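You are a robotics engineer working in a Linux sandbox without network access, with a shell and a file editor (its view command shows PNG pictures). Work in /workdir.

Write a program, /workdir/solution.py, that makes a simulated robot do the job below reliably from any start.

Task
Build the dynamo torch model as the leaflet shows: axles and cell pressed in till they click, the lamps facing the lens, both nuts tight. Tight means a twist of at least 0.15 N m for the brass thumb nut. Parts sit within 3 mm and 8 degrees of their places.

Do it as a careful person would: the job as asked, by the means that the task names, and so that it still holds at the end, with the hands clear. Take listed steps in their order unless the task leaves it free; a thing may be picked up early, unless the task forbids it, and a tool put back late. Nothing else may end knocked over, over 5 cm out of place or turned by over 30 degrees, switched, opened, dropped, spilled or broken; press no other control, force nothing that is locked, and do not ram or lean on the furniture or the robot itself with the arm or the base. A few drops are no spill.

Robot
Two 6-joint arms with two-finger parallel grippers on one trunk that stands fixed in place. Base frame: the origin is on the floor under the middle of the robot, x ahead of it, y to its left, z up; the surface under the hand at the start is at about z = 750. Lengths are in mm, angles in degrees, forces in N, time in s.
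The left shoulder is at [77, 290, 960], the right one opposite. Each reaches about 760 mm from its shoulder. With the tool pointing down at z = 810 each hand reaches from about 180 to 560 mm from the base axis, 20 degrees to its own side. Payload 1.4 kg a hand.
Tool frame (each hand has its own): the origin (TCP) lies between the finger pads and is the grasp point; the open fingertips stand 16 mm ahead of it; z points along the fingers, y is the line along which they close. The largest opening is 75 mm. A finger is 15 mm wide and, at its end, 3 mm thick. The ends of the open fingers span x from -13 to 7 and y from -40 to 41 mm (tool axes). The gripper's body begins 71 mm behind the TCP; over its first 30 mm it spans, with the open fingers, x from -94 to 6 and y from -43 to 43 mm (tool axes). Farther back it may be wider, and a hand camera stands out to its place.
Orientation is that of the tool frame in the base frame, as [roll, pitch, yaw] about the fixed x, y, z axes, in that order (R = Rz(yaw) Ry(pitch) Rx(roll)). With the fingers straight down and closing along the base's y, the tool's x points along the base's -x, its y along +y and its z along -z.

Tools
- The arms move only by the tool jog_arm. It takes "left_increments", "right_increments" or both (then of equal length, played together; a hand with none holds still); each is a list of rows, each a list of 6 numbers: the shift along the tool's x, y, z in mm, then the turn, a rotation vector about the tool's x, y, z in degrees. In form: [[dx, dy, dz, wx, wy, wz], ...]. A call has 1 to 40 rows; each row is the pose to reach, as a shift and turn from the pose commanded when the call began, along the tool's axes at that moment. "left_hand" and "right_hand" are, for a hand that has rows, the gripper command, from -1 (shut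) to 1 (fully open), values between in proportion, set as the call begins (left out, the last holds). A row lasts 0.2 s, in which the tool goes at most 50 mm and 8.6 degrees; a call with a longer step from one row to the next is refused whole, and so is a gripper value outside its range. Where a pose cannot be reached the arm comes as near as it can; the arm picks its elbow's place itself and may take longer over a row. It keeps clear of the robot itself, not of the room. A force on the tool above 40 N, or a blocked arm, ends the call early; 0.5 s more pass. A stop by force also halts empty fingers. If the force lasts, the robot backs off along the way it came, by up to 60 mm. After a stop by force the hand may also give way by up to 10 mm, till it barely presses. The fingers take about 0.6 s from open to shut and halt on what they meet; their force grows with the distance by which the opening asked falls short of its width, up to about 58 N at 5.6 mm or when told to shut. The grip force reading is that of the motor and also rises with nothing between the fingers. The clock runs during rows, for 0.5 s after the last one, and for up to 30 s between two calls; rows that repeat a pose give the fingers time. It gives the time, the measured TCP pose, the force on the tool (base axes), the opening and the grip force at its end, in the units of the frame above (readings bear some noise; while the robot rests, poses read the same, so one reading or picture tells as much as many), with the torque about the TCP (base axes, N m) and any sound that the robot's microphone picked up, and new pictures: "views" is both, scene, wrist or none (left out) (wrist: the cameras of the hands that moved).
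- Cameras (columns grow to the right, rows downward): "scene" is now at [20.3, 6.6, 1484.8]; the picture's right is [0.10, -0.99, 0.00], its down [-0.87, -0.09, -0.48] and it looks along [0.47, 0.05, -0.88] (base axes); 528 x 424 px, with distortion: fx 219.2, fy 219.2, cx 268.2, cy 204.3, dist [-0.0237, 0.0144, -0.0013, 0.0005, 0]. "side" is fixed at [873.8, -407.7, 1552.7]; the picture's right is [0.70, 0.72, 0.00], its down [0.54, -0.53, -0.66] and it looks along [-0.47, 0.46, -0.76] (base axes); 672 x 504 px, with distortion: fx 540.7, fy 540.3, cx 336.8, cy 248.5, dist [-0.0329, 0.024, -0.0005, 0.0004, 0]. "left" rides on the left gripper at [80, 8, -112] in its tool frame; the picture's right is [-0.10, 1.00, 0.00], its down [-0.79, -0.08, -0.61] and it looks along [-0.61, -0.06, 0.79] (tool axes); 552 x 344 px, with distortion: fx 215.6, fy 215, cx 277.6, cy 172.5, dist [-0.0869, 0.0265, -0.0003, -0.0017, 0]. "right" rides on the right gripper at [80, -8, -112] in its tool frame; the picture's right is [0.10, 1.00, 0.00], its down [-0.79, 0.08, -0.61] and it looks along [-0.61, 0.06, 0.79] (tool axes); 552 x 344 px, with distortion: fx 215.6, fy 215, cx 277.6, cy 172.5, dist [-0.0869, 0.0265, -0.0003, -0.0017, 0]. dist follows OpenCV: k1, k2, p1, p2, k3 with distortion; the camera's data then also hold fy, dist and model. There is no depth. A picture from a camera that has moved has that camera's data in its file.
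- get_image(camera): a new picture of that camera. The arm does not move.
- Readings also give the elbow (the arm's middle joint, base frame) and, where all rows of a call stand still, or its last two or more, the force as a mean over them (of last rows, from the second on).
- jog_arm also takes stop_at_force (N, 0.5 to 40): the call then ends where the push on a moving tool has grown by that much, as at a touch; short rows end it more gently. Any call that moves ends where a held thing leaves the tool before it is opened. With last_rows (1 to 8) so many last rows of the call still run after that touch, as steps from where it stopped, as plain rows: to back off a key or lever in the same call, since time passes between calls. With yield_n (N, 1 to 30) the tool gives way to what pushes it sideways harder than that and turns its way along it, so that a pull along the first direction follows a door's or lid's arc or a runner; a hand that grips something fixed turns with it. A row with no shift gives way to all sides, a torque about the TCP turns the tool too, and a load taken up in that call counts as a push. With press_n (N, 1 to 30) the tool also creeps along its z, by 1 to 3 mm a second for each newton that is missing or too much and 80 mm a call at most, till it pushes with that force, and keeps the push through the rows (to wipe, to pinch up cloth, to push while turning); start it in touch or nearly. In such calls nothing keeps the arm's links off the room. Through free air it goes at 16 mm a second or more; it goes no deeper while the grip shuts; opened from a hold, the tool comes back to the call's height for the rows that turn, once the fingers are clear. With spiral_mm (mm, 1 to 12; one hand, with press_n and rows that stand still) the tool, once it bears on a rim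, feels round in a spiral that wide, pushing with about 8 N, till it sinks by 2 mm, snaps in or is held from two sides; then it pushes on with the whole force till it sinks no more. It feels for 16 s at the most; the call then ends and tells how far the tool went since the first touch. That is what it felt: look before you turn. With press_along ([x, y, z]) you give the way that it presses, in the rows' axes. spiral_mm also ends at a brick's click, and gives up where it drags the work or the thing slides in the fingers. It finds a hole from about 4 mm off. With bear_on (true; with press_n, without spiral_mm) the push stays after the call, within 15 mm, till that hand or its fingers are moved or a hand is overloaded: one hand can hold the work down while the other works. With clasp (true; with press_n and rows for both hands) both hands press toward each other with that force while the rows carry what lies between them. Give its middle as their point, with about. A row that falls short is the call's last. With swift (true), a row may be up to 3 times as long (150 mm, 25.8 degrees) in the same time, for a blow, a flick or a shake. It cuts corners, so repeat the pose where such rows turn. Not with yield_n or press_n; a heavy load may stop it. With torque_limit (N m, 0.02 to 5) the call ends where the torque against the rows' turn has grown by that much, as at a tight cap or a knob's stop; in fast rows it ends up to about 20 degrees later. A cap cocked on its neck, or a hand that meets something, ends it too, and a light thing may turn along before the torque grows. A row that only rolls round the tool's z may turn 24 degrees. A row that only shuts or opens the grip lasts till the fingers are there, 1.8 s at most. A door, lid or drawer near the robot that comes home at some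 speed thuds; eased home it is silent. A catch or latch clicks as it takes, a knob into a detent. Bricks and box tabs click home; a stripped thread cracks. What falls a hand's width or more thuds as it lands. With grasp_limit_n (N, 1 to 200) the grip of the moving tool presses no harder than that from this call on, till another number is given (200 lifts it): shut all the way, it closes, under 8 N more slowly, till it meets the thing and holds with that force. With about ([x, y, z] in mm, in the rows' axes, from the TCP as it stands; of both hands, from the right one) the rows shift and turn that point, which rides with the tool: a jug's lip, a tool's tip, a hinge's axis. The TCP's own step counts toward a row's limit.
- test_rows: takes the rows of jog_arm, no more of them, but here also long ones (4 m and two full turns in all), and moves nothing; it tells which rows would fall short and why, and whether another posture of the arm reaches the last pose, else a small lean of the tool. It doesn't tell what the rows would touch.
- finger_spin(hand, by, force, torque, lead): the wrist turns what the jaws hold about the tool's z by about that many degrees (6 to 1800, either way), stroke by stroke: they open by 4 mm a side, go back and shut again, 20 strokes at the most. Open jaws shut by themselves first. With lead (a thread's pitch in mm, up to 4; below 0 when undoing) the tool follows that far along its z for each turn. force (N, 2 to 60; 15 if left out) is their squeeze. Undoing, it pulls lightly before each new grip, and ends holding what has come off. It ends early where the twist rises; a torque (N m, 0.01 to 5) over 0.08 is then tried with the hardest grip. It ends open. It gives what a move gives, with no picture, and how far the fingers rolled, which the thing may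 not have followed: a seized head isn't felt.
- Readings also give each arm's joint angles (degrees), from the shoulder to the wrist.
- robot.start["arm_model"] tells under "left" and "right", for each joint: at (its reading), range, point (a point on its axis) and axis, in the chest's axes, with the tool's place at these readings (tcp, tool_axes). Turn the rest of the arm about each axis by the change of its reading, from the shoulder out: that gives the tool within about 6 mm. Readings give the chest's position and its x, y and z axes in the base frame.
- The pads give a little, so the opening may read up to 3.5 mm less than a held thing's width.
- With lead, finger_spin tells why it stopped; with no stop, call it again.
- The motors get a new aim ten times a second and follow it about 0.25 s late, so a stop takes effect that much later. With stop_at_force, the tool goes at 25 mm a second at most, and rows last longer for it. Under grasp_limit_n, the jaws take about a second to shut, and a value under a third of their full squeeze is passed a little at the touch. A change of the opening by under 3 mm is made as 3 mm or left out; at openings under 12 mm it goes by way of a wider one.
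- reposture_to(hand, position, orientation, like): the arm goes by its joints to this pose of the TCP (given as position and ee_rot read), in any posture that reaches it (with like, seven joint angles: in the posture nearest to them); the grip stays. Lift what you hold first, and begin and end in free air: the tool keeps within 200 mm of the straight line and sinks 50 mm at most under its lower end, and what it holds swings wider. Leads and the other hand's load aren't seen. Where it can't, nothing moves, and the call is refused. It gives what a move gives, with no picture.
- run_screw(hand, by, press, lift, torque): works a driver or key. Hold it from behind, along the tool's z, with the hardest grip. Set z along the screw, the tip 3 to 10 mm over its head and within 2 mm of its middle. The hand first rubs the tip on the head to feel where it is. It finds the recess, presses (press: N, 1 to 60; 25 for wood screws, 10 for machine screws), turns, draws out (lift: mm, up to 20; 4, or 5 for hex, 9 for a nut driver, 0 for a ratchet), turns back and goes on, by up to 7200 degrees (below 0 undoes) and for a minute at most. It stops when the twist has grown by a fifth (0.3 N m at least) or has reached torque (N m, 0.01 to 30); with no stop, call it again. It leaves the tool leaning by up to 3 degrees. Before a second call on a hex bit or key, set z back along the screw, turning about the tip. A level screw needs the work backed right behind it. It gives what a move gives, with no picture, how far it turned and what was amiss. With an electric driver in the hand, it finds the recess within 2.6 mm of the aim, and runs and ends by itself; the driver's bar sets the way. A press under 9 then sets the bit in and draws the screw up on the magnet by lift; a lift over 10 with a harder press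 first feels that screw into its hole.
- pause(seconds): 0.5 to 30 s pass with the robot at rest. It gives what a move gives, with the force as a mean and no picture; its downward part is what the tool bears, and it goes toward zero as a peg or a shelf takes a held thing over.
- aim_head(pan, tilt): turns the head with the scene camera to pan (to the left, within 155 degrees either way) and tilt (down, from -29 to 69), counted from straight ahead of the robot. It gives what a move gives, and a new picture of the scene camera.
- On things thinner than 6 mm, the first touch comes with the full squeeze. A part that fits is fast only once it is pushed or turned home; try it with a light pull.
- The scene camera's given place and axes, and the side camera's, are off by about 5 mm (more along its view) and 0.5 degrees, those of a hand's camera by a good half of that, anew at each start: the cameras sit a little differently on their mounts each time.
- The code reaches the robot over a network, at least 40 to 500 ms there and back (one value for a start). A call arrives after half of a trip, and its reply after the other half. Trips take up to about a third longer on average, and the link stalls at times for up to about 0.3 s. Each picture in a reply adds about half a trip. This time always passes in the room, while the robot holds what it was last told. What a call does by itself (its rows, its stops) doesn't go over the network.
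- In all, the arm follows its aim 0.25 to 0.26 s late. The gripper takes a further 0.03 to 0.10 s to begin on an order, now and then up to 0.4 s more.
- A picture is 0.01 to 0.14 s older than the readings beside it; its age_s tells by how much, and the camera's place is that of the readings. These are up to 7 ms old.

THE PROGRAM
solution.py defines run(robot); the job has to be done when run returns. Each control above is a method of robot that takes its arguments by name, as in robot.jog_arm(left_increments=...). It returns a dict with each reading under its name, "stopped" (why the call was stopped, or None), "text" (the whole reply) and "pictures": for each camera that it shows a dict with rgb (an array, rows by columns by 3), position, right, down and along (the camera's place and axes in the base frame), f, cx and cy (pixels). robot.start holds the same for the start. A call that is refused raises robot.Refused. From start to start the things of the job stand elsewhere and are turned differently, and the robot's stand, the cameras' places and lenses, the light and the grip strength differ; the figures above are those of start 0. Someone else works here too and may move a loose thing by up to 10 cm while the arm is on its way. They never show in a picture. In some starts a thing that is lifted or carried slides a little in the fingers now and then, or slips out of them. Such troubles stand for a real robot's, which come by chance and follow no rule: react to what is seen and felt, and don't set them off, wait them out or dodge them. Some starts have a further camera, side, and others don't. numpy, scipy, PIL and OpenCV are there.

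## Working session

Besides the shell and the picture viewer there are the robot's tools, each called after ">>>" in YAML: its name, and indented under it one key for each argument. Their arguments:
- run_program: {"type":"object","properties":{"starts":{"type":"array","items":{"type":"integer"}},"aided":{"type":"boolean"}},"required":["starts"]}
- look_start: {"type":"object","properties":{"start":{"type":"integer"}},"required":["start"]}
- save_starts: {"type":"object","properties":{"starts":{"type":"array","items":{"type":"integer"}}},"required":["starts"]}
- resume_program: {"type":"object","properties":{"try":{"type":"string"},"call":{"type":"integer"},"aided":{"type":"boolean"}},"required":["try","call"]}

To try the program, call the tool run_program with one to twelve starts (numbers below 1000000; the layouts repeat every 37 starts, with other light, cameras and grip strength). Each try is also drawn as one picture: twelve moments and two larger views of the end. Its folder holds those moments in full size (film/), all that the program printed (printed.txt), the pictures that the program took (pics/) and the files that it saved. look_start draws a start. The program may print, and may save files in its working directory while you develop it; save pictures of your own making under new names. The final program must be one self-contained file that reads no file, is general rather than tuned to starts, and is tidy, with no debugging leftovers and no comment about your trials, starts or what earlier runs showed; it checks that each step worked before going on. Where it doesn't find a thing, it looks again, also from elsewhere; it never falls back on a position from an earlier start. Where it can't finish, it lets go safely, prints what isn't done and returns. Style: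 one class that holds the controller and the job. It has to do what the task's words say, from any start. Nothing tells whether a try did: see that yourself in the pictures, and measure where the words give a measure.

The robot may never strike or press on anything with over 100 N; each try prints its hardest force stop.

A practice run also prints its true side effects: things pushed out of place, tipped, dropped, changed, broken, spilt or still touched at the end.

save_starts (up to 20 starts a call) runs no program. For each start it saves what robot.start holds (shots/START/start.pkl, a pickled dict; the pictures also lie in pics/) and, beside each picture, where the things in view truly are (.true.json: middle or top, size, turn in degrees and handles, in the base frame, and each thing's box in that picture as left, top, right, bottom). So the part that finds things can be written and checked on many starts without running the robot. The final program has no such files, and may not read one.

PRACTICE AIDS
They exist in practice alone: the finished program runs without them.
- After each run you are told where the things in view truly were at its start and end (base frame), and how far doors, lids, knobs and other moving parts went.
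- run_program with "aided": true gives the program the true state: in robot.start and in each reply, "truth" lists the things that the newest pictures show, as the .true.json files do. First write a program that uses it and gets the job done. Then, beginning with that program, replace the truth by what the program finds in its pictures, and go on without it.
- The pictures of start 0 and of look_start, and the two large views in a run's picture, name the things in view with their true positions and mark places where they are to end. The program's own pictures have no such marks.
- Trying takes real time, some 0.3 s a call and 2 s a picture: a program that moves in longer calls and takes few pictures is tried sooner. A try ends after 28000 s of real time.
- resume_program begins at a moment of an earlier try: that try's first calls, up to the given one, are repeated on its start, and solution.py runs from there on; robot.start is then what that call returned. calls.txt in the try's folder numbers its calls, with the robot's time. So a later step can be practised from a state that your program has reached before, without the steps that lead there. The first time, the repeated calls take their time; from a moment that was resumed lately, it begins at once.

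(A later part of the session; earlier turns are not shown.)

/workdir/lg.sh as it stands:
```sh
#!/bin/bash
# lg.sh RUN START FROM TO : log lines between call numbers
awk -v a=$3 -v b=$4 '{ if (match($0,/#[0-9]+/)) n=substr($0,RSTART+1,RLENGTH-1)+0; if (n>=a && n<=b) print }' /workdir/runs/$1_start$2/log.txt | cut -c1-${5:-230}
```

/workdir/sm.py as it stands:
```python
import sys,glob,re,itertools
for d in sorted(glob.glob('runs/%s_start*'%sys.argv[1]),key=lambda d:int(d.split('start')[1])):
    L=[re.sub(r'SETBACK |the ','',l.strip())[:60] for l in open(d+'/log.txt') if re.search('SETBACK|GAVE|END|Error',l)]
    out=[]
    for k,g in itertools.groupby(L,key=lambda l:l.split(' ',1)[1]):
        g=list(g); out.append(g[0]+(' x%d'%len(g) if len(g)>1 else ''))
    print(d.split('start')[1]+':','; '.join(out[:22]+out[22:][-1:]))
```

>>> run_program:
  starts: [111,115,116,118,119,121,124,128,133,134,140,147]
  aided: true

```text
start 111: the program ran to its end; ended at 2159 s after 1357 calls; force stops 0; side effects: none; picture: runs/054_start111/film.png
truly, at the start (base frame, mm): torch model case middle [455.0, 95.0, 805.0], turned -90.0 degrees; toothed lever middle [343.0, 355.0, 765.0], turned -113.0 degrees; black pinion middle [425.0, 470.0, 772.0], turned -155.0 degrees; copper coil middle [301.0, 202.0, 766.0], turned 34.0 degrees; model flywheel middle [631.0, 303.0, 766.0], turned -14.0 degrees; short white pinion middle [514.0, 284.0, 767.0], turned 179.0 degrees; yellow gear middle [631.0, 416.0, 769.0], turned 28.0 degrees; red switch block middle [294.0, -57.0, 770.0], turned 143.0 degrees; lamp board middle [474.0, -126.0, 780.0], turned -13.0 degrees; model reflector middle [258.0, -312.0, 760.0], turned 134.0 degrees; model lens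 middle [437.0, -245.0, 780.0], turned -90.0 degrees; spacer sleeve middle [358.0, -137.0, 784.0], turned 178.0 degrees; spacer sleeve middle [267.0, -162.0, 757.0], turned -100.0 degrees; clear cover middle [592.0, 95.0, 776.0], turned -90.0 degrees; steel axle middle [587.0, -120.0, 787.0], turned -90.0 degrees; steel axle middle [587.0, -175.0, 787.0], turned -90.0 degrees
truly, at the end (base frame, mm): torch model case middle [455.0, 95.0, 805.0], turned -90.0 degrees; toothed lever middle [431.0, 133.0, 791.0], turned -90.0 degrees; black pinion middle [471.0, 165.0, 798.0], turned 44.0 degrees; copper coil middle [487.0, 113.0, 792.0], turned -72.0 degrees; model flywheel middle [486.0, 113.0, 803.0], turned 91.0 degrees; short white pinion middle [486.0, 113.0, 816.0], turned -1.0 degrees; yellow gear middle [472.0, 166.0, 819.0], turned 145.0 degrees; red switch block middle [430.0, 38.0, 796.0], turned -91.0 degrees; lamp board middle [467.0, 6.0, 806.0], turned -91.0 degrees; model reflector middle [467.0, -17.0, 804.0], turned -90.0 degrees; model lens middle [466.0, -38.0, 806.0], turned -90.0 degrees; spacer sleeve middle [467.0, 223.0, 810.0], turned 70.0 degrees; spacer sleeve middle [466.0, 33.0, 810.0], turned 33.0 degrees; clear cover middle [467.0, 129.0, 836.0], turned -90.0 degrees; steel axle middle [430.0, 80.0, 805.0], turned -75.0 degrees; steel axle middle [486.0, 113.0, 805.0], turned -45.0 degrees
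undone []

start 115: the program ran to its end; ended at 7903 s after 8587 calls; force stops 0; side effects: model nut0 is still touched; picture: runs/054_start115/film.png
truly, at the start (base frame, mm): torch model case middle [455.0, 45.0, 805.0], turned -90.0 degrees; toothed lever middle [366.0, 313.0, 765.0], turned -90.0 degrees; black pinion middle [265.0, 375.0, 761.0], turned 90.0 degrees; copper coil middle [492.0, 260.0, 766.0], turned -90.0 degrees; model flywheel middle [606.0, 237.0, 766.0], turned 126.0 degrees; short white pinion middle [443.0, 293.0, 767.0], turned 176.0 degrees; yellow gear middle [546.0, 363.0, 769.0], turned 93.0 degrees; red switch block middle [318.0, -134.0, 770.0], turned 136.0 degrees; lamp board middle [397.0, -191.0, 780.0], turned -156.0 degrees; model reflector middle [446.0, -260.0, 778.0], turned 79.0 degrees; model lens middle [437.0, -295.0, 780.0], turned -90.0 degrees; spacer sleeve middle [483.0, -165.0, 784.0], turned 140.0 degrees; spacer sleeve middle [489.0, -216.0, 784.0], turned 33.0 degrees; clear cover middle [592.0, 45.0, 776.0], turned -90.0 degrees; steel axle middle [587.0, -170.0, 787.0], turned -90.0 degrees; steel axle middle [587.0, -225.0, 787.0], turned -90.0 degrees
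truly, at the end (base frame, mm): torch model case middle [455.0, 45.0, 805.0], turned -90.0 degrees; toothed lever middle [430.0, 83.0, 791.0], turned -91.0 degrees; black pinion middle [472.0, 114.0, 798.0], turned -114.0 degrees; copper coil middle [486.0, 63.0, 792.0], turned 120.0 degrees; model flywheel middle [486.0, 62.0, 803.0], turned 111.0 degrees; short white pinion middle [485.0, 63.0, 816.0], turned -154.0 degrees; yellow gear middle [471.0, 114.0, 819.0], turned 48.0 degrees; red switch block middle [431.0, -12.0, 796.0], turned 90.0 degrees; lamp board middle [467.0, -43.0, 806.0], turned -90.0 degrees; model reflector middle [467.0, -67.0, 804.0], turned -90.0 degrees; model lens middle [467.0, -88.0, 806.0], turned -89.0 degrees; spacer sleeve middle [468.0, 173.0, 810.0], turned 82.0 degrees; spacer sleeve middle [466.0, -17.0, 810.0], turned -89.0 degrees; clear cover middle [467.0, 77.0, 836.0], turned -89.0 degrees; steel axle middle [486.0, 63.0, 805.0], turned -46.0 degrees; steel axle middle [472.0, 115.0, 805.0], turned -15.0 degrees
^^
  File "solution.py", line 2431, in call
    if time.time()>s.until: raise KeyboardInterrupt('wall cap')
                            ^^^^^^^^^^^^^^^^^^^^^^^^^^^^^^^^^^^
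KeyboardInterrupt: wall cap

undone [17, 18]

start 116: the program ran to its end; ended at 2404 s after 1246 calls; force stops 0; side effects: none; picture: runs/054_start116/film.png
truly, at the start (base frame, mm): torch model case middle [459.0, 137.0, 805.0], turned -91.0 degrees; toothed lever middle [373.0, 406.0, 765.0], turned -91.0 degrees; black pinion middle [378.0, 550.0, 761.0], turned 169.0 degrees; model flywheel middle [332.0, 215.0, 766.0], turned 97.0 degrees; short white pinion middle [583.0, 273.0, 767.0], turned -13.0 degrees; yellow gear middle [498.0, 416.0, 769.0], turned -18.0 degrees; red switch block middle [341.0, -57.0, 770.0], turned -28.0 degrees; lamp board middle [438.0, -76.0, 780.0], turned -91.0 degrees; model reflector middle [494.0, -149.0, 778.0], turned 30.0 degrees; model lens middle [437.0, -203.0, 780.0], turned -91.0 degrees; spacer sleeve middle [553.0, -80.0, 784.0], turned -6.0 degrees; spacer sleeve middle [308.0, -151.0, 784.0], turned -96.0 degrees; clear cover middle [596.0, 136.0, 776.0], turned -91.0 degrees; steel axle middle [588.0, -79.0, 787.0], turned -91.0 degrees; steel axle middle [587.0, -134.0, 787.0], turned -91.0 degrees; steel axle middle [587.0, -189.0, 787.0], turned -91.0 degrees
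truly, at the end (base frame, mm): torch model case middle [459.0, 137.0, 805.0], turned -91.0 degrees; toothed lever middle [435.0, 176.0, 791.0], turned -91.0 degrees; black pinion middle [477.0, 207.0, 798.0], turned 112.0 degrees; model flywheel middle [490.0, 155.0, 803.0], turned 97.0 degrees; short white pinion middle [490.0, 155.0, 816.0], turned -99.0 degrees; yellow gear middle [477.0, 207.0, 819.0], turned 41.0 degrees; red switch block middle [434.0, 80.0, 796.0], turned 89.0 degrees; lamp board middle [469.0, 48.0, 806.0], turned -91.0 degrees; model reflector middle [469.0, 26.0, 804.0], turned -91.0 degrees; model lens middle [468.0, 4.0, 806.0], turned -90.0 degrees; spacer sleeve middle [469.0, 75.0, 810.0], turned -114.0 degrees; spacer sleeve middle [472.0, 265.0, 810.0], turned -54.0 degrees; clear cover middle [471.0, 170.0, 836.0], turned -91.0 degrees; steel axle middle [434.0, 122.0, 805.0], turned -31.0 degrees; steel axle middle [476.0, 207.0, 805.0], turned -106.0 degrees; steel axle middle [490.0, 155.0, 805.0], turned -99.0 degrees
undone []

start 118: the program ran to its end; ended at 1772 s after 1110 calls; force stops 0; side effects: none; picture: runs/054_start118/film.png
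truly, at the start (base frame, mm): torch model case middle [355.0, 45.0, 805.0], turned -90.0 degrees; toothed lever middle [266.0, 313.0, 765.0], turned -90.0 degrees; black pinion middle [218.0, 404.0, 772.0], turned 89.0 degrees; copper coil middle [392.0, 260.0, 766.0], turned -90.0 degrees; model flywheel middle [492.0, 248.0, 766.0], turned 104.0 degrees; short white pinion middle [367.0, 325.0, 767.0], turned -90.0 degrees; yellow gear middle [467.0, 365.0, 769.0], turned -90.0 degrees; red switch block middle [251.0, -97.0, 770.0], turned 160.0 degrees; lamp board middle [393.0, -157.0, 780.0], turned 115.0 degrees; model reflector middle [330.0, -354.0, 768.0], turned 111.0 degrees; model lens middle [337.0, -295.0, 780.0], turned -90.0 degrees; spacer sleeve middle [458.0, -173.0, 784.0], turned 78.0 degrees; spacer sleeve middle [512.0, -287.0, 784.0], turned 91.0 degrees; clear cover middle [492.0, 45.0, 776.0], turned -90.0 degrees; steel axle middle [487.0, -170.0, 787.0], turned -90.0 degrees; steel axle middle [487.0, -225.0, 787.0], turned -90.0 degrees
truly, at the end (base frame, mm): torch model case middle [355.0, 45.0, 805.0], turned -90.0 degrees; toothed lever middle [331.0, 83.0, 791.0], turned -90.0 degrees; black pinion middle [372.0, 115.0, 798.0], turned -24.0 degrees; copper coil middle [386.0, 63.0, 792.0], turned -105.0 degrees; model flywheel middle [387.0, 63.0, 803.0], turned 148.0 degrees; short white pinion middle [387.0, 63.0, 816.0], turned 179.0 degrees; yellow gear middle [372.0, 115.0, 819.0], turned 125.0 degrees; red switch block middle [331.0, -12.0, 796.0], turned -91.0 degrees; lamp board middle [368.0, -44.0, 806.0], turned -90.0 degrees; model reflector middle [368.0, -67.0, 804.0], turned -90.0 degrees; model lens middle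 [368.0, -88.0, 806.0], turned -90.0 degrees; spacer sleeve middle [368.0, -17.0, 810.0], turned -162.0 degrees; spacer sleeve middle [368.0, 173.0, 810.0], turned 177.0 degrees; clear cover middle [367.0, 78.0, 836.0], turned -90.0 degrees; steel axle middle [331.0, 30.0, 805.0], turned -45.0 degrees; steel axle middle [372.0, 115.0, 805.0], turned 164.0 degrees
undone []

start 119: the program ran to its end; ended at 2039 s after 1192 calls; force stops 0; side effects: none; picture: runs/054_start119/film.png
truly, at the start (base frame, mm): torch model case middle [455.0, 95.0, 805.0], turned -90.0 degrees; toothed lever middle [366.0, 363.0, 765.0], turned -90.0 degrees; black pinion middle [376.0, 454.0, 772.0], turned -87.0 degrees; copper coil middle [323.0, 84.0, 766.0], turned -145.0 degrees; model flywheel middle [639.0, 312.0, 764.0], turned -133.0 degrees; short white pinion middle [310.0, 264.0, 767.0], turned 114.0 degrees; yellow gear middle [567.0, 415.0, 769.0], turned -90.0 degrees; red switch block middle [619.0, -85.0, 770.0], turned 35.0 degrees; lamp board middle [477.0, -108.0, 780.0], turned 27.0 degrees; model reflector middle [363.0, -234.0, 778.0], turned 75.0 degrees; model lens middle [437.0, -245.0, 780.0], turned -90.0 degrees; spacer sleeve middle [379.0, -144.0, 784.0], turned -11.0 degrees; spacer sleeve middle [360.0, -299.0, 774.0], turned 143.0 degrees; clear cover middle [592.0, 95.0, 776.0], turned -90.0 degrees; steel axle middle [587.0, -120.0, 787.0], turned -90.0 degrees; steel axle middle [587.0, -175.0, 787.0], turned -90.0 degrees
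truly, at the end (base frame, mm): torch model case middle [455.0, 95.0, 805.0], turned -90.0 degrees; toothed lever middle [431.0, 133.0, 791.0], turned -91.0 degrees; black pinion middle [471.0, 165.0, 798.0], turned -128.0 degrees; copper coil middle [487.0, 113.0, 792.0], turned 63.0 degrees; model flywheel middle [486.0, 113.0, 803.0], turned 131.0 degrees; short white pinion middle [486.0, 113.0, 816.0], turned -20.0 degrees; yellow gear middle [471.0, 165.0, 819.0], turned 30.0 degrees; red switch block middle [430.0, 37.0, 796.0], turned 90.0 degrees; lamp board middle [466.0, 6.0, 806.0], turned -90.0 degrees; model reflector middle [466.0, -17.0, 804.0], turned -90.0 degrees; model lens middle [466.0, -39.0, 806.0], turned -90.0 degrees; spacer sleeve middle [467.0, 223.0, 810.0], turned 5.0 degrees; spacer sleeve middle [466.0, 34.0, 810.0], turned 50.0 degrees; clear cover middle [466.0, 129.0, 836.0], turned -90.0 degrees; steel axle middle [472.0, 165.0, 805.0], turned -1.0 degrees; steel axle middle [430.0, 80.0, 805.0], turned -61.0 degrees
undone []

start 121: the program ran to its end; ended at 2434 s after 1377 calls; force stops 0; side effects: none; picture: runs/054_start121/film.png
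truly, at the start (base frame, mm): torch model case middle [355.0, 145.0, 805.0], turned -90.0 degrees; toothed lever middle [257.0, 454.0, 765.0], turned -177.0 degrees; black pinion middle [367.0, 485.0, 772.0], turned -90.0 degrees; copper coil middle [367.0, 354.0, 766.0], turned 20.0 degrees; model flywheel middle [503.0, 352.0, 766.0], turned 86.0 degrees; short white pinion middle [254.0, 349.0, 767.0], turned -44.0 degrees; yellow gear middle [467.0, 465.0, 769.0], turned -90.0 degrees; red switch block middle [225.0, -51.0, 770.0], turned 103.0 degrees; lamp board middle [440.0, -62.0, 780.0], turned 177.0 degrees; model reflector middle [276.0, -276.0, 760.0], turned 9.0 degrees; model lens middle [337.0, -195.0, 780.0], turned -90.0 degrees; spacer sleeve middle [393.0, -70.0, 784.0], turned -3.0 degrees; spacer sleeve middle [458.0, -176.0, 784.0], turned 79.0 degrees; clear cover middle [492.0, 145.0, 776.0], turned -90.0 degrees; steel axle middle [487.0, -70.0, 787.0], turned -90.0 degrees; steel axle middle [487.0, -125.0, 787.0], turned -90.0 degrees
truly, at the end (base frame, mm): torch model case middle [354.0, 146.0, 805.0], turned -90.0 degrees; toothed lever middle [330.0, 183.0, 791.0], turned -90.0 degrees; black pinion middle [370.0, 215.0, 798.0], turned -149.0 degrees; copper coil middle [385.0, 164.0, 792.0], turned -84.0 degrees; model flywheel middle [385.0, 164.0, 803.0], turned -47.0 degrees; short white pinion middle [385.0, 164.0, 816.0], turned -172.0 degrees; yellow gear middle [371.0, 216.0, 819.0], turned 4.0 degrees; red switch block middle [330.0, 87.0, 796.0], turned 90.0 degrees; lamp board middle [366.0, 57.0, 806.0], turned -90.0 degrees; model reflector middle [367.0, 34.0, 804.0], turned -90.0 degrees; model lens middle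 [366.0, 12.0, 806.0], turned -90.0 degrees; spacer sleeve middle [365.0, 274.0, 810.0], turned -135.0 degrees; spacer sleeve middle [366.0, 84.0, 810.0], turned 111.0 degrees; clear cover middle [366.0, 179.0, 836.0], turned -90.0 degrees; steel axle middle [371.0, 216.0, 805.0], turned -30.0 degrees; steel axle middle [330.0, 131.0, 805.0], turned -48.0 degrees
undone []

start 124: the program ran to its end; ended at 2048 s after 1363 calls; force stops 0; side effects: none; picture: runs/054_start124/film.png
truly, at the start (base frame, mm): torch model case middle [393.0, 141.0, 805.0], turned -91.0 degrees; toothed lever middle [290.0, 391.0, 765.0], turned 117.0 degrees; black pinion middle [416.0, 473.0, 772.0], turned -73.0 degrees; copper coil middle [451.0, 406.0, 766.0], turned 126.0 degrees; model flywheel middle [574.0, 301.0, 765.0], turned 26.0 degrees; short white pinion middle [279.0, 156.0, 767.0], turned 117.0 degrees; yellow gear middle [559.0, 401.0, 769.0], turned -10.0 degrees; red switch block middle [246.0, -72.0, 770.0], turned 44.0 degrees; lamp board middle [302.0, -63.0, 780.0], turned -39.0 degrees; model reflector middle [431.0, -145.0, 778.0], turned -136.0 degrees; model lens middle [372.0, -199.0, 780.0], turned -91.0 degrees; spacer sleeve middle [525.0, -48.0, 784.0], turned 27.0 degrees; spacer sleeve middle [235.0, -121.0, 784.0], turned -91.0 degrees; clear cover middle [530.0, 140.0, 776.0], turned -91.0 degrees; steel axle middle [523.0, -75.0, 787.0], turned -91.0 degrees; steel axle middle [523.0, -130.0, 787.0], turned -91.0 degrees
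truly, at the end (base frame, mm): torch model case middle [393.0, 141.0, 805.0], turned -91.0 degrees; toothed lever middle [369.0, 179.0, 791.0], turned -91.0 degrees; black pinion middle [410.0, 211.0, 798.0], turned -68.0 degrees; copper coil middle [425.0, 159.0, 792.0], turned 61.0 degrees; model flywheel middle [425.0, 158.0, 803.0], turned -164.0 degrees; short white pinion middle [425.0, 158.0, 816.0], turned -24.0 degrees; yellow gear middle [410.0, 210.0, 819.0], turned -71.0 degrees; red switch block middle [368.0, 83.0, 796.0], turned -91.0 degrees; lamp board middle [405.0, 52.0, 806.0], turned -91.0 degrees; model reflector middle [404.0, 29.0, 804.0], turned -91.0 degrees; model lens middle [403.0, 8.0, 806.0], turned -91.0 degrees; spacer sleeve middle [404.0, 79.0, 810.0], turned 51.0 degrees; spacer sleeve middle [407.0, 269.0, 810.0], turned 171.0 degrees; clear cover middle [405.0, 175.0, 836.0], turned -91.0 degrees; steel axle middle [411.0, 211.0, 805.0], turned -46.0 degrees; steel axle middle [425.0, 159.0, 805.0], turned -137.0 degrees
undone [18]

start 128: the program ran to its end; ended at 2598 s after 1472 calls; force stops 0; side effects: none; picture: runs/054_start128/film.png
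truly, at the start (base frame, mm): torch model case middle [405.0, 95.0, 805.0], turned -90.0 degrees; toothed lever middle [292.0, 364.0, 765.0], turned 149.0 degrees; black pinion middle [436.0, 501.0, 761.0], turned 18.0 degrees; copper coil middle [433.0, 320.0, 766.0], turned -67.0 degrees; model flywheel middle [553.0, 270.0, 766.0], turned -168.0 degrees; short white pinion middle [420.0, 394.0, 767.0], turned -18.0 degrees; yellow gear middle [517.0, 415.0, 769.0], turned -90.0 degrees; red switch block middle [244.0, -16.0, 770.0], turned 66.0 degrees; lamp board middle [338.0, -105.0, 780.0], turned -88.0 degrees; model reflector middle [364.0, -318.0, 760.0], turned -127.0 degrees; model lens middle [387.0, -245.0, 780.0], turned -90.0 degrees; spacer sleeve middle [472.0, -120.0, 784.0], turned -90.0 degrees; spacer sleeve middle [381.0, -214.0, 784.0], turned 14.0 degrees; clear cover middle [542.0, 95.0, 776.0], turned -90.0 degrees; steel axle middle [537.0, -120.0, 787.0], turned -90.0 degrees; steel axle middle [537.0, -175.0, 787.0], turned -90.0 degrees
truly, at the end (base frame, mm): torch model case middle [344.0, 73.0, 805.0], turned -95.0 degrees; toothed lever middle [325.0, 112.0, 791.0], turned -97.0 degrees; black pinion middle [368.0, 140.0, 798.0], turned 45.0 degrees; copper coil middle [433.0, 320.0, 766.0], turned -67.0 degrees; model flywheel middle [553.0, 270.0, 766.0], turned -168.0 degrees; short white pinion middle [420.0, 394.0, 767.0], turned -18.0 degrees; yellow gear middle [367.0, 141.0, 819.0], turned -157.0 degrees; red switch block middle [315.0, 17.0, 796.0], turned 85.0 degrees; lamp board middle [347.0, -16.0, 806.0], turned -95.0 degrees; model reflector middle [345.0, -39.0, 804.0], turned -96.0 degrees; model lens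 middle [344.0, -61.0, 806.0], turned -95.0 degrees; spacer sleeve middle [369.0, 199.0, 810.0], turned -78.0 degrees; spacer sleeve middle [350.0, 10.0, 810.0], turned 64.0 degrees; clear cover middle [359.0, 104.0, 836.0], turned -95.0 degrees; steel axle middle [537.0, -120.0, 787.0], turned -90.0 degrees; steel axle middle [319.0, 60.0, 805.0], turned -63.0 degrees
undone [1, 3, 6, 8]

start 133: the program ran to its end; ended at 2227 s after 1182 calls; force stops 0; side effects: none; picture: runs/054_start133/film.png
truly, at the start (base frame, mm): torch model case middle [455.0, 45.0, 805.0], turned -90.0 degrees; toothed lever middle [366.0, 313.0, 765.0], turned -90.0 degrees; black pinion middle [364.0, 407.0, 772.0], turned 146.0 degrees; copper coil middle [297.0, 132.0, 766.0], turned 21.0 degrees; model flywheel middle [458.0, 255.0, 766.0], turned -8.0 degrees; short white pinion middle [586.0, 203.0, 767.0], turned 109.0 degrees; yellow gear middle [616.0, 346.0, 769.0], turned -123.0 degrees; red switch block middle [542.0, -139.0, 770.0], turned 140.0 degrees; lamp board middle [487.0, -143.0, 780.0], turned 77.0 degrees; model reflector middle [381.0, -246.0, 778.0], turned -70.0 degrees; model lens middle [437.0, -295.0, 780.0], turned -90.0 degrees; spacer sleeve middle [488.0, -211.0, 784.0], turned 77.0 degrees; spacer sleeve middle [505.0, -262.0, 784.0], turned 72.0 degrees; clear cover middle [592.0, 45.0, 776.0], turned -90.0 degrees; steel axle middle [587.0, -170.0, 787.0], turned -90.0 degrees; steel axle middle [587.0, -225.0, 787.0], turned -90.0 degrees
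truly, at the end (base frame, mm): torch model case middle [455.0, 45.0, 805.0], turned -90.0 degrees; toothed lever middle [429.0, 82.0, 791.0], turned -89.0 degrees; black pinion middle [471.0, 114.0, 798.0], turned 173.0 degrees; copper coil middle [486.0, 63.0, 792.0], turned -129.0 degrees; model flywheel middle [486.0, 62.0, 803.0], turned -144.0 degrees; short white pinion middle [486.0, 63.0, 816.0], turned 62.0 degrees; yellow gear middle [471.0, 115.0, 819.0], turned -19.0 degrees; red switch block middle [430.0, -13.0, 796.0], turned 90.0 degrees; lamp board middle [466.0, -44.0, 806.0], turned -90.0 degrees; model reflector middle [467.0, -67.0, 804.0], turned -90.0 degrees; model lens middle [466.0, -88.0, 806.0], turned -89.0 degrees; spacer sleeve middle [466.0, 173.0, 810.0], turned -158.0 degrees; spacer sleeve middle [467.0, -18.0, 810.0], turned 126.0 degrees; clear cover middle [466.0, 77.0, 836.0], turned -90.0 degrees; steel axle middle [431.0, 29.0, 805.0], turned 166.0 degrees; steel axle middle [486.0, 63.0, 805.0], turned -30.0 degrees
undone []

start 134: the program ran to its end; ended at 2527 s after 1620 calls; force stops 0; side effects: none; picture: runs/054_start134/film.png
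truly, at the start (base frame, mm): torch model case middle [455.0, 145.0, 805.0], turned -90.0 degrees; toothed lever middle [366.0, 413.0, 765.0], turned -90.0 degrees; black pinion middle [357.0, 548.0, 761.0], turned 174.0 degrees; copper coil middle [473.0, 429.0, 766.0], turned -90.0 degrees; model flywheel middle [554.0, 359.0, 766.0], turned -163.0 degrees; short white pinion middle [318.0, 249.0, 767.0], turned 178.0 degrees; yellow gear middle [567.0, 465.0, 769.0], turned -90.0 degrees; red switch block middle [567.0, -18.0, 770.0], turned -148.0 degrees; lamp board middle [499.0, -76.0, 780.0], turned 174.0 degrees; model reflector middle [483.0, -250.0, 774.0], turned -11.0 degrees; model lens middle [437.0, -195.0, 780.0], turned -90.0 degrees; spacer sleeve middle [544.0, -75.0, 784.0], turned 163.0 degrees; spacer sleeve middle [495.0, -126.0, 784.0], turned 127.0 degrees; clear cover middle [592.0, 145.0, 776.0], turned -90.0 degrees; steel axle middle [587.0, -70.0, 787.0], turned -90.0 degrees; steel axle middle [587.0, -125.0, 787.0], turned -90.0 degrees
truly, at the end (base frame, mm): torch model case middle [455.0, 146.0, 805.0], turned -90.0 degrees; toothed lever middle [431.0, 184.0, 791.0], turned -90.0 degrees; black pinion middle [472.0, 215.0, 798.0], turned -39.0 degrees; copper coil middle [487.0, 164.0, 792.0], turned -30.0 degrees; model flywheel middle [487.0, 164.0, 803.0], turned -29.0 degrees; short white pinion middle [487.0, 164.0, 816.0], turned 132.0 degrees; yellow gear middle [473.0, 216.0, 819.0], turned -106.0 degrees; red switch block middle [432.0, 87.0, 796.0], turned -90.0 degrees; lamp board middle [466.0, 57.0, 806.0], turned -90.0 degrees; model reflector middle [466.0, 34.0, 804.0], turned -90.0 degrees; model lens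 middle [466.0, 12.0, 806.0], turned -90.0 degrees; spacer sleeve middle [468.0, 273.0, 810.0], turned 175.0 degrees; spacer sleeve middle [467.0, 84.0, 810.0], turned 173.0 degrees; clear cover middle [468.0, 179.0, 836.0], turned -90.0 degrees; steel axle middle [472.0, 216.0, 805.0], turned 1.0 degrees; steel axle middle [487.0, 164.0, 805.0], turned 165.0 degrees
undone []

start 140: the program ran to its end; ended at 3096 s after 1671 calls; force stops 0; side effects: none; picture: runs/054_start140/film.png
truly, at the start (base frame, mm): torch model case middle [355.0, 145.0, 805.0], turned -90.0 degrees; toothed lever middle [260.0, 412.0, 765.0], turned -164.0 degrees; black pinion middle [390.0, 538.0, 761.0], turned 176.0 degrees; copper coil middle [392.0, 360.0, 766.0], turned -90.0 degrees; model flywheel middle [540.0, 388.0, 764.0], turned -148.0 degrees; short white pinion middle [219.0, 138.0, 767.0], turned 155.0 degrees; yellow gear middle [431.0, 450.0, 769.0], turned -171.0 degrees; red switch block middle [237.0, 26.0, 770.0], turned -34.0 degrees; lamp board middle [245.0, -66.0, 780.0], turned 71.0 degrees; model reflector middle [405.0, -147.0, 778.0], turned -140.0 degrees; model lens middle [337.0, -195.0, 780.0], turned -90.0 degrees; spacer sleeve middle [422.0, -70.0, 784.0], turned -90.0 degrees; spacer sleeve middle [474.0, -260.0, 757.0], turned 175.0 degrees; clear cover middle [492.0, 145.0, 776.0], turned -90.0 degrees; steel axle middle [487.0, -70.0, 787.0], turned -90.0 degrees; steel axle middle [487.0, -125.0, 787.0], turned -90.0 degrees
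truly, at the end (base frame, mm): torch model case middle [355.0, 145.0, 805.0], turned -90.0 degrees; toothed lever middle [313.0, 225.0, 798.0], turned -99.0 degrees; copper coil middle [386.0, 163.0, 792.0], turned 150.0 degrees; model flywheel middle [387.0, 163.0, 803.0], turned 105.0 degrees; short white pinion middle [386.0, 163.0, 816.0], turned 142.0 degrees; yellow gear middle [372.0, 215.0, 819.0], turned 84.0 degrees; red switch block middle [331.0, 87.0, 796.0], turned -90.0 degrees; lamp board middle [366.0, 57.0, 806.0], turned -90.0 degrees; model reflector middle [366.0, 33.0, 804.0], turned -90.0 degrees; model lens middle [367.0, 12.0, 806.0], turned -90.0 degrees; spacer sleeve middle [367.0, 273.0, 810.0], turned -68.0 degrees; spacer sleeve middle [367.0, 83.0, 810.0], turned -20.0 degrees; clear cover middle [367.0, 178.0, 836.0], turned -90.0 degrees; steel axle middle [331.0, 130.0, 805.0], turned -103.0 degrees; steel axle middle [387.0, 163.0, 805.0], turned -60.0 degrees; steel axle middle [372.0, 215.0, 805.0], turned 180.0 degrees
undone [5]

start 147: the program ran to its end; ended at 2020 s after 1297 calls; force stops 0; side effects: none; picture: runs/054_start147/film.png
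truly, at the start (base frame, mm): torch model case middle [370.0, 131.0, 805.0], turned -96.0 degrees; toothed lever middle [316.0, 413.0, 765.0], turned -90.0 degrees; black pinion middle [399.0, 511.0, 772.0], turned 17.0 degrees; copper coil middle [432.0, 363.0, 766.0], turned -8.0 degrees; model flywheel middle [513.0, 367.0, 766.0], turned -11.0 degrees; short white pinion middle [500.0, 280.0, 767.0], turned -83.0 degrees; yellow gear middle [517.0, 465.0, 769.0], turned -90.0 degrees; red switch block middle [229.0, -69.0, 765.0], turned -169.0 degrees; lamp board middle [419.0, -72.0, 780.0], turned 166.0 degrees; model reflector middle [236.0, -246.0, 768.0], turned 34.0 degrees; model lens middle [387.0, -195.0, 780.0], turned -90.0 degrees; spacer sleeve middle [461.0, -64.0, 784.0], turned -50.0 degrees; spacer sleeve middle [571.0, -138.0, 784.0], turned -170.0 degrees; clear cover middle [542.0, 145.0, 776.0], turned -90.0 degrees; steel axle middle [537.0, -70.0, 787.0], turned -90.0 degrees; steel axle middle [537.0, -125.0, 787.0], turned -90.0 degrees
truly, at the end (base frame, mm): torch model case middle [370.0, 131.0, 805.0], turned -96.0 degrees; toothed lever middle [349.0, 172.0, 791.0], turned -97.0 degrees; black pinion middle [395.0, 199.0, 798.0], turned -34.0 degrees; copper coil middle [403.0, 146.0, 792.0], turned -90.0 degrees; model flywheel middle [402.0, 146.0, 803.0], turned -93.0 degrees; short white pinion middle [402.0, 146.0, 816.0], turned 136.0 degrees; yellow gear middle [394.0, 199.0, 819.0], turned -142.0 degrees; red switch block middle [340.0, 76.0, 796.0], turned -96.0 degrees; lamp board middle [371.0, 42.0, 806.0], turned -96.0 degrees; model reflector middle [369.0, 19.0, 804.0], turned -96.0 degrees; model lens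 middle [366.0, -3.0, 806.0], turned 84.0 degrees; spacer sleeve middle [397.0, 257.0, 810.0], turned -71.0 degrees; spacer sleeve middle [375.0, 69.0, 810.0], turned -145.0 degrees; clear cover middle [385.0, 163.0, 836.0], turned -96.0 degrees; steel axle middle [344.0, 119.0, 805.0], turned -66.0 degrees; steel axle middle [403.0, 146.0, 805.0], turned -66.0 degrees
undone []
```

```bash
cd /workdir; python sm.py 054 | cut -c1-1300
```

```text
111: #661 reflector is no longer where it was; END #1357 t2158 cpu195 rss292
115: #200 axle is no longer where it was x2; #336 black pinion is no longer where it was; END #8587 t7903 cpu310 rss292
116: #812 lens is no longer where it was; #1098 nut is no longer where it was x2; END #1246 t2404 cpu159 rss287
118: #334 lever slipped out of fingers; #674 lens is no longer where it was; #831 cover is no longer where it was x2; #915 nut is no longer where it was; END #1110 t1772 cpu146 rss309
119: #160 axle is no longer where it was; #272 coil is no longer where it was; END #1192 t2039 cpu157 rss310
121: #270 axle did not go in; #322 axle is no longer where it was; #394 coil is no longer where it was; #504 lever slipped out of fingers; #779 cell has slid in fingers; #909 reflector slipped out of fingers; #993 right hand has landed on something; #1149 nut is no longer where it was; #1262 right arm fell short; END #1377 t2434 cpu175 rss291
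124: #790 lens is no longer where it was; #1003 cover did not go in x2; #1318 rows must be a list of 1 to 40 entries x12; #1318 GAVE UP 18 nut; #1318 rows must be a list of 1 to 40 entries x12; #1319 right arm fell short; END #1339 t2048 cpu196 rss323
128: #251 right arm fell short x3; #265 axle could not be set down x6; #338 case is no longer where it was; #346 right arm fell short x2; #348 GAVE UP 1 axle; #350 right arm fell short x24; #449 black pinion is no longer where it was; #1156 cover slipped out of fingers; #1246 nut is no longer where it was x2; END #1472 t2598 cpu230 rss309
133: #661 lens is no longer where it was; END #1182 t2227 cpu135 rss310
134: #1034 cover did not go in x2; #1303 nut has left its seat; #1325 no way to move nut x3; #1374 nut is no longer where it was; #1383 no way to move nut x2; #1511 nut did not get to its seat; #1515 left arm fell short; END #1620 t2528 cpu314 rss414
140: #167 axle slipped out of fingers; #247 no way to move axle; #369 axle did not get to its seat; #540 lever slipped out of fingers; #568 no way to move lever x11; #658 GAVE UP 5 lever; #1081 lens is no longer where it was; #1444 nut is no longer where it was x2; #1490 nut slipped out of fingers; END #1671 t3096 cpu305 rss292
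147: #777 lens did not go in; #1084 no way to move nut x2; END #1297 t2020 cpu181 rss300
```

```bash
cd /workdir && echo ---115; ./lg.sh 054 115 1080 1290 200 | head -40; echo ---124; ./lg.sh 054 124 1230 1322 200 | head -40
```

```text
---115
   #1080 jog_arm t1513 {} | right hand out of reach, approached as far as the arm can: row 1 (row 1: the arm would meet the robot's body; short by 3.0 mm and 1.0 degrees)
   #1081 jog_arm t1514 {} | right hand out of reach, approached as far as the arm can: row 1 (row 1: the arm would meet the robot's body; short by 3.0 mm and 1.0 degrees)
   #1082 jog_arm t1515 {} | right hand out of reach, approached as far as the arm can: row 1 (row 1: the arm would meet the robot's body; short by 3.0 mm and 1.0 degrees)
   #1083 jog_arm t1516 {} | right hand out of reach, approached as far as the arm can: row 1 (row 1: the arm would meet the robot's body; short by 3.0 mm and 1.0 degrees)
   #1084 jog_arm t1517 {} | right hand out of reach, approached as far as the arm can: row 1 (row 1: the arm would meet the robot's body; short by 3.0 mm and 1.0 degrees)
   #1085 jog_arm t1517 {} | right hand out of reach, approached as far as the arm can: row 1 (row 1: the arm would meet the robot's body; short by 3.0 mm and 1.0 degrees)
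   #1086 jog_arm t1518 {} | right hand out of reach, approached as far as the arm can: row 1 (row 1: the arm would meet the robot's body; short by 3.0 mm and 1.0 degrees)
   #1087 jog_arm t1519 {} | right hand out of reach, approached as far as the arm can: row 1 (row 1: the arm would meet the robot's body; short by 3.0 mm and 1.0 degrees)
   #1088 jog_arm t1520 {} | right hand out of reach, approached as far as the arm can: row 1 (row 1: the arm would meet the robot's body; short by 3.0 mm and 1.0 degrees)
   #1089 jog_arm t1521 {} | right hand out of reach, approached as far as the arm can: row 1 (row 1: the arm would meet the robot's body; short by 3.0 mm and 1.0 degrees)
   #1090 jog_arm t1522 {} | right hand out of reach, approached as far as the arm can: row 1 (row 1: the arm would meet the robot's body; short by 3.0 mm and 1.0 degrees)
   #1091 jog_arm t1522 {} | right hand out of reach, approached as far as the arm can: row 1 (row 1: the arm would meet the robot's body; short by 3.0 mm and 1.0 degrees)
   #1092 jog_arm t1523 {} | right hand out of reach, approached as far as the arm can: row 2 (row 2: the arm would meet the robot's body; short by 6.0 mm and 1.0 degrees)
   #1093 jog_arm t1524 {} | right hand out of reach, approached as far as the arm can: row 1 (row 1: the arm would meet the robot's body; short by 4.0 mm and 1.0 degrees)
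   #1094 jog_arm t1525 {} | right hand out of reach, approached as far as the arm can: row 1 (row 1: the arm would meet the robot's body; short by 3.0 mm and 1.0 degrees)
   #1095 jog_arm t1526 {} | right hand out of reach, approached as far as the arm can: row 1 (row 1: the arm would meet the robot's body; short by 3.0 mm and 1.0 degrees)
   #1096 jog_arm t1527 {} | right hand out of reach, approached as far as the arm can: row 1 (row 1: the arm would meet the robot's body; short by 4.0 mm and 1.0 degrees)
   #1097 jog_arm t1527 {} | right hand out of reach, approached as far as the arm can: row 1 (row 1: the arm would meet the robot's body; short by 3.0 mm and 1.0 degrees)
   #1098 jog_arm t1528 {} | right hand out of reach, approached as far as the arm can: row 1 (row 1: the arm would meet the robot's body; short by 3.0 mm and 1.0 degrees)
   #1099 jog_arm t1529 {} | right hand out of reach, approached as far as the arm can: row 2 (row 2: the arm would meet the robot's body; short by 7.0 mm and 1.0 degrees)
   #1100 jog_arm t1530 {} | right hand out of reach, approached as far as the arm can: row 1 (row 1: the arm would meet the robot's body; short by 3.0 mm and 1.0 degrees)
   #1101 jog_arm t1531 {} | right hand out of reach, approached as far as the arm can: row 1 (row 1: the arm would meet the robot's body; short by 3.0 mm and 1.0 degrees)
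   #1102 jog_arm t1532 {} | right hand out of reach, approached as far as the arm can: row 2 (row 2: the arm would meet the robot's body; short by 6.0 mm and 1.0 degrees)
   #1103 jog_arm t1533 {} | right hand out of reach, approached as far as the arm can: row 2 (row 2: the arm would meet the robot's body; short by 5.0 mm and 1.0 degrees)
   #1104 jog_arm t1534 {} | right hand out of reach, approached as far as the arm can: row 1 (row 1: the arm would meet the robot's body; short by 4.0 mm and 1.0 degrees)
   #1105 jog_arm t1534 {} | right hand out of reach, approached as far as the arm can: row 1 (row 1: the arm would meet the robot's body; short by 4.0 mm and 1.0 degrees)
   #1106 jog_arm t1536 {} | right hand out of reach, approached as far as the arm can: row 2 (row 2: the arm would meet the robot's body; short by 6.0 mm and 1.0 degrees)
   #1107 jog_arm t1536 {} | right hand out of reach, approached as far as the arm can: row 1 (row 1: the arm would meet the robot's body; short by 3.0 mm and 1.0 degrees)
   #1108 jog_arm t1537 {} | right hand out of reach, approached as far as the arm can: row 1 (row 1: the arm would meet the robot's body; short by 3.0 mm and 1.0 degrees)
   #1109 jog_arm t1538 {} | right hand out of reach, approached as far as the arm can: row 1 (row 1: the arm would meet the robot's body; short by 3.0 mm and 1.0 degrees)
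   #1110 jog_arm t1539 {} | right hand out of reach, approached as far as the arm can: row 1 (row 1: the arm would meet the robot's body; short by 4.0 mm and 1.0 degrees)
   #1111 jog_arm t1540 {} | right hand out of reach, approached as far as the arm can: row 2 (row 2: the arm would meet the robot's body; short by 6.0 mm and 1.0 degrees)
   #1112 jog_arm t1540 {} | right hand out of reach, approached as far as the arm can: row 1 (row 1: the arm would meet the robot's body; short by 3.0 mm and 1.0 degrees)
   #1113 jog_arm t1541 {} | right hand out of reach, approached as far as the arm can: row 1 (row 1: the arm would meet the robot's body; short by 3.0 mm and 1.0 degrees)
   #1114 jog_arm t1542 {} | right hand out of reach, approached as far as the arm can: row 1 (row 1: the arm would meet the robot's body; short by 3.0 mm and 1.0 degrees)
   #1115 jog_arm t1543 {} | right hand out of reach, approached as far as the arm can: row 1 (row 1: the arm would meet the robot's body; short by 3.0 mm and 1.0 degrees)
   #1116 jog_arm t1544 {} | right hand out of reach, approached as far as the arm can: row 1 (row 1: the arm would meet the robot's body; short by 4.0 mm and 1.0 degrees)
   #1117 jog_arm t1545 {} | right hand out of reach, approached as far as the arm can: row 2 (row 2: the arm would meet the robot's body; short by 6.0 mm and 1.0 degrees)
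   #1118 jog_arm t1546 {} | right hand out of reach, approached as far as the arm can: row 1 (row 1: the arm would meet the robot's body; short by 3.0 mm and 1.0 degrees)
   #1119 jog_arm t1546 {} | right hand out of reach, approached as far as the arm can: row 1 (row 1: the arm would meet the robot's body; short by 3.0 mm and 1.0 degrees)
---124
   #1263 jog_arm t1929 {'torque_limit': 0.25} | stopped in row 10 (left hand): the torque grew by the amount asked; the commanded pose is now the measured one
   #1277 twists [0.06 0.19 0.09 0.17 0.23 0.22 0.29 0.31 0.31 0.34 0.36]
   #1281 verify m1.34 [ 0.   0.  -0.1  0.  -0.  -0. ] []
22:47 #1281 t1951 cpu190 STEP 18 nut try 0
#1281 PLAN nut right SEAT merit 5.0 w24 pitch 10 -> 15 tcp [-3.  0. 21.] from [ 324. -236.  761.] to [406.  77. 845.] cpu 0.6
   #1285 sight m0.93 [ 1.2  0.6  0.  -0.  -0.   0. ] []
   #1289 closed 23.3 58.5
   #1292 grip 0.72 n56 [ 0.2  0.3 -0.  -0.  -4.7 -0. ] slid 0.75 
   #1292 case 0.66 [-0.6  1.6 -1.1 -0.2  0.   0.1]
    peck aim [-0.  -0.1  0. ] at [-1.8 -0.8  1.7  0.1] (4.8, 4.9, 1299)
    peck aim [0. 0. 0.] at [-1.2 -0.7 -0.9  0. ] (6.9, 5.1, 1306)
    peck aim [ 0.3  0.1 -0. ] at [-2.1 -2.4 -1.   0.2] (7.1, 4.4, 1312)
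    peck aim [ 0.3  0.1 -0. ] at [-58.  -71.  -51.8   0.2] (-0.8, -30.2, 1318)
    ENGAGED 3
    slid [-58.  -71.  -45.3  -6.    4.4   0.2] [1.2, 0.8, -0.8] load -30.2
   #1318 REFUSED jog_arm the rows must be a list of 1 to 40 entries
#1318 SETBACK the rows must be a list of 1 to 40 entries
   #1318 REFUSED jog_arm the rows must be a list of 1 to 40 entries
#1318 SETBACK the rows must be a list of 1 to 40 entries
   #1318 REFUSED jog_arm the rows must be a list of 1 to 40 entries
#1318 SETBACK the rows must be a list of 1 to 40 entries
   #1318 REFUSED jog_arm the rows must be a list of 1 to 40 entries
#1318 SETBACK the rows must be a list of 1 to 40 entries
   #1318 REFUSED jog_arm the rows must be a list of 1 to 40 entries
#1318 SETBACK the rows must be a list of 1 to 40 entries
   #1318 REFUSED jog_arm the rows must be a list of 1 to 40 entries
#1318 SETBACK the rows must be a list of 1 to 40 entries
   #1318 REFUSED jog_arm the rows must be a list of 1 to 40 entries
#1318 SETBACK the rows must be a list of 1 to 40 entries
   #1318 REFUSED jog_arm the rows must be a list of 1 to 40 entries
#1318 SETBACK the rows must be a list of 1 to 40 entries
   #1318 REFUSED jog_arm the rows must be a list of 1 to 40 entries
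#1318 SETBACK the rows must be a list of 1 to 40 entries
   #1318 REFUSED jog_arm the rows must be a list of 1 to 40 entries
#1318 SETBACK the rows must be a list of 1 to 40 entries
   #1318 REFUSED jog_arm the rows must be a list of 1 to 40 entries
#1318 SETBACK the rows must be a list of 1 to 40 entries
   #1318 REFUSED jog_arm the rows must be a list of 1 to 40 entries
#1318 SETBACK the rows must be a list of 1 to 40 entries
#1318 GAVE UP 18 nut
```

```bash
cd /workdir && echo ---128; ./lg.sh 054 128 225 352 220 | head -70
```

```text
---128
   #250 jog_arm t486 {} | heard: snap
#251 SETBACK the right arm fell short
#253 SETBACK the right arm fell short
#255 SETBACK the right arm fell short
22:00 #257 t497 cpu87 STEP 1 axle try 3
#257 PLAN axle right RELAY1 (direct -3.3) merit 6.7 w8 pitch 22 -> 23 tcp [-4.  0. 10.] from [ 532. -170.  814.] to [286. 151. 814.] cpu 5.6
   #258 jog_arm t510 {} | heard: pop
   #259 grip 0.77 n14 [-1.3  0.5 -0.   0.1  0.1  0.1] slid 0.90 [-1.3  0.5 -1.3  0.1 -1.5  0.1]
#265 SETBACK the axle could not be set down
22:01 #267 t520 cpu94 STEP 1 axle try 4
#267 PLAN axle right RELAY1 (direct -5.3) merit 7.6 w8 pitch 22 -> 23 tcp [-4.  0. 10.] from [ 532. -170.  814.] to [296.  51. 814.] cpu 4.5
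   #269 grip 0.80 n14 [-0.1 -0.1  0.  -0.   0.  -0. ] slid 0.94 [-0.9 -0.1 -0.1  0.  -2.   0. ]
#273 SETBACK the axle could not be set down
22:01 #275 t535 cpu98 STEP 1 axle try 5
#275 PLAN axle right RELAY1 (direct -11.3) merit 7.7 w8 pitch 22 -> 23 tcp [-4.  0. 10.] from [ 532. -170.  814.] to [266. -69. 814.] cpu 4.5
   #277 grip 0.80 n14 [0.1 0.  0.  0.  0.  0. ] slid 0.92 [-0.7  0.  -0.1  0.  -1.9  0. ]
#281 SETBACK the axle could not be set down
22:02 #283 t553 cpu103 STEP 1 axle try 6
#283 PLAN axle right RELAY1 (direct -13.9) merit 6.9 w8 pitch 22 -> 23 tcp [-4.  0. 10.] from [ 532. -170.  814.] to [266. -49. 814.] cpu 5.5
   #285 grip 0.81 n14 [-0.  -0.1  0.  -0.   0.  -0. ] slid 0.91 [ 0.1 -0.1  0.5 -0.   1.2 -0. ]
#289 SETBACK the axle could not be set down
22:02 #291 t570 cpu109 STEP 1 axle try 7
#291 PLAN axle right RELAY1 (direct -16.8) merit 7.5 w8 pitch 22 -> 23 tcp [-4.  0. 10.] from [ 532. -170.  814.] to [296.  31. 814.] cpu 5.5
   #293 grip 0.78 n13 [ 0.1  0.   0.   0.  -0.   0. ] slid 0.89 [0.5 0.  0.5 0.  2.  0. ]
#297 SETBACK the axle could not be set down
22:02 #299 t587 cpu115 STEP 1 axle try 8
#299 PLAN axle right RELAY1 (direct -18.8) merit 7.4 w8 pitch 22 -> 23 tcp [-4.  0. 10.] from [ 532. -170.  814.] to [266.  51. 814.] cpu 5.3
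   #301 grip 0.77 n13 [-0.1 -0.   0.  -0.   0.  -0. ] slid 0.93 [-1.  -0.  -0.2  0.  -2.5  0. ]
#305 SETBACK the axle could not be set down
22:03 #307 t602 cpu120 STEP 1 axle try 9
#307 PLAN axle right RELAY1 (direct -21.7) merit 7.4 w8 pitch 22 -> 22 tcp [-4.  0. 10.] from [ 532. -170.  814.] to [ 326. -129.  814.] cpu 5.0
   #309 grip 0.89 n15 [0.3 0.1 0.  0.  0.1 0. ] slid 0.90 
   #329 inspected axle m1.07 [ 326. -130.  787.] t180 flat
#329 PLAN axle right SEAT merit 8.1 w8 pitch 23 -> 22 tcp [-5.  0. 54.] from [ 326. -130.  760.] to [430. 120. 779.] cpu 1.5
   #332 sight m1.29 [-0.1  0.2 -0.   0.  -0.  -0. ] [([332.0, -137.0, 787.0], 0)]
   #335 closed 6.5 57.0
   #338 grip 0.80 n19 [-0.   0.4  0.  -0.1 -0.1  0.1] slid 0.83 
   #338 case 0.05 [ 0.   0.  -2.4 -0.1 -0.1 -0.7]
#338 SETBACK the case is no longer where it was
22:04 #340 t659 cpu129 STEP 1 axle try 10
#345 PLAN axle right SEAT merit 7.4 w8 pitch 22 -> 22 tcp [-5.  0. 54.] from [ 325. -130.  760.] to [373.  94. 778.] cpu 1.0
   #346 jog_arm t679 {} | right hand out of reach, approached as far as the arm can: row 22 (row 22: the arm would meet the other arm; short by 19.0 mm and 2.0 degrees)
#346 SETBACK the right arm fell short
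   #348 jog_arm t681 {} | right hand out of reach, approached as far as the arm can: row 1 (row 1: the arm would meet the other arm; short by 9.0 mm and 0.0 degrees)
#348 SETBACK the right arm fell short
#348 GAVE UP 1 axle
   #350 jog_arm t683 {} | right hand out of reach, approached as far as the arm can: row 1 (row 1: the arm would meet the other arm; short by 10.0 mm and 0.0 degrees)
#350 SETBACK the right arm fell short
   #352 jog_arm t686 {} | right hand out of reach, approached as far as the arm can: row 1 (row 1: the arm would meet the other arm; short by 10.0 mm and 0.0 degrees)
#352 SETBACK the right arm fell short
```

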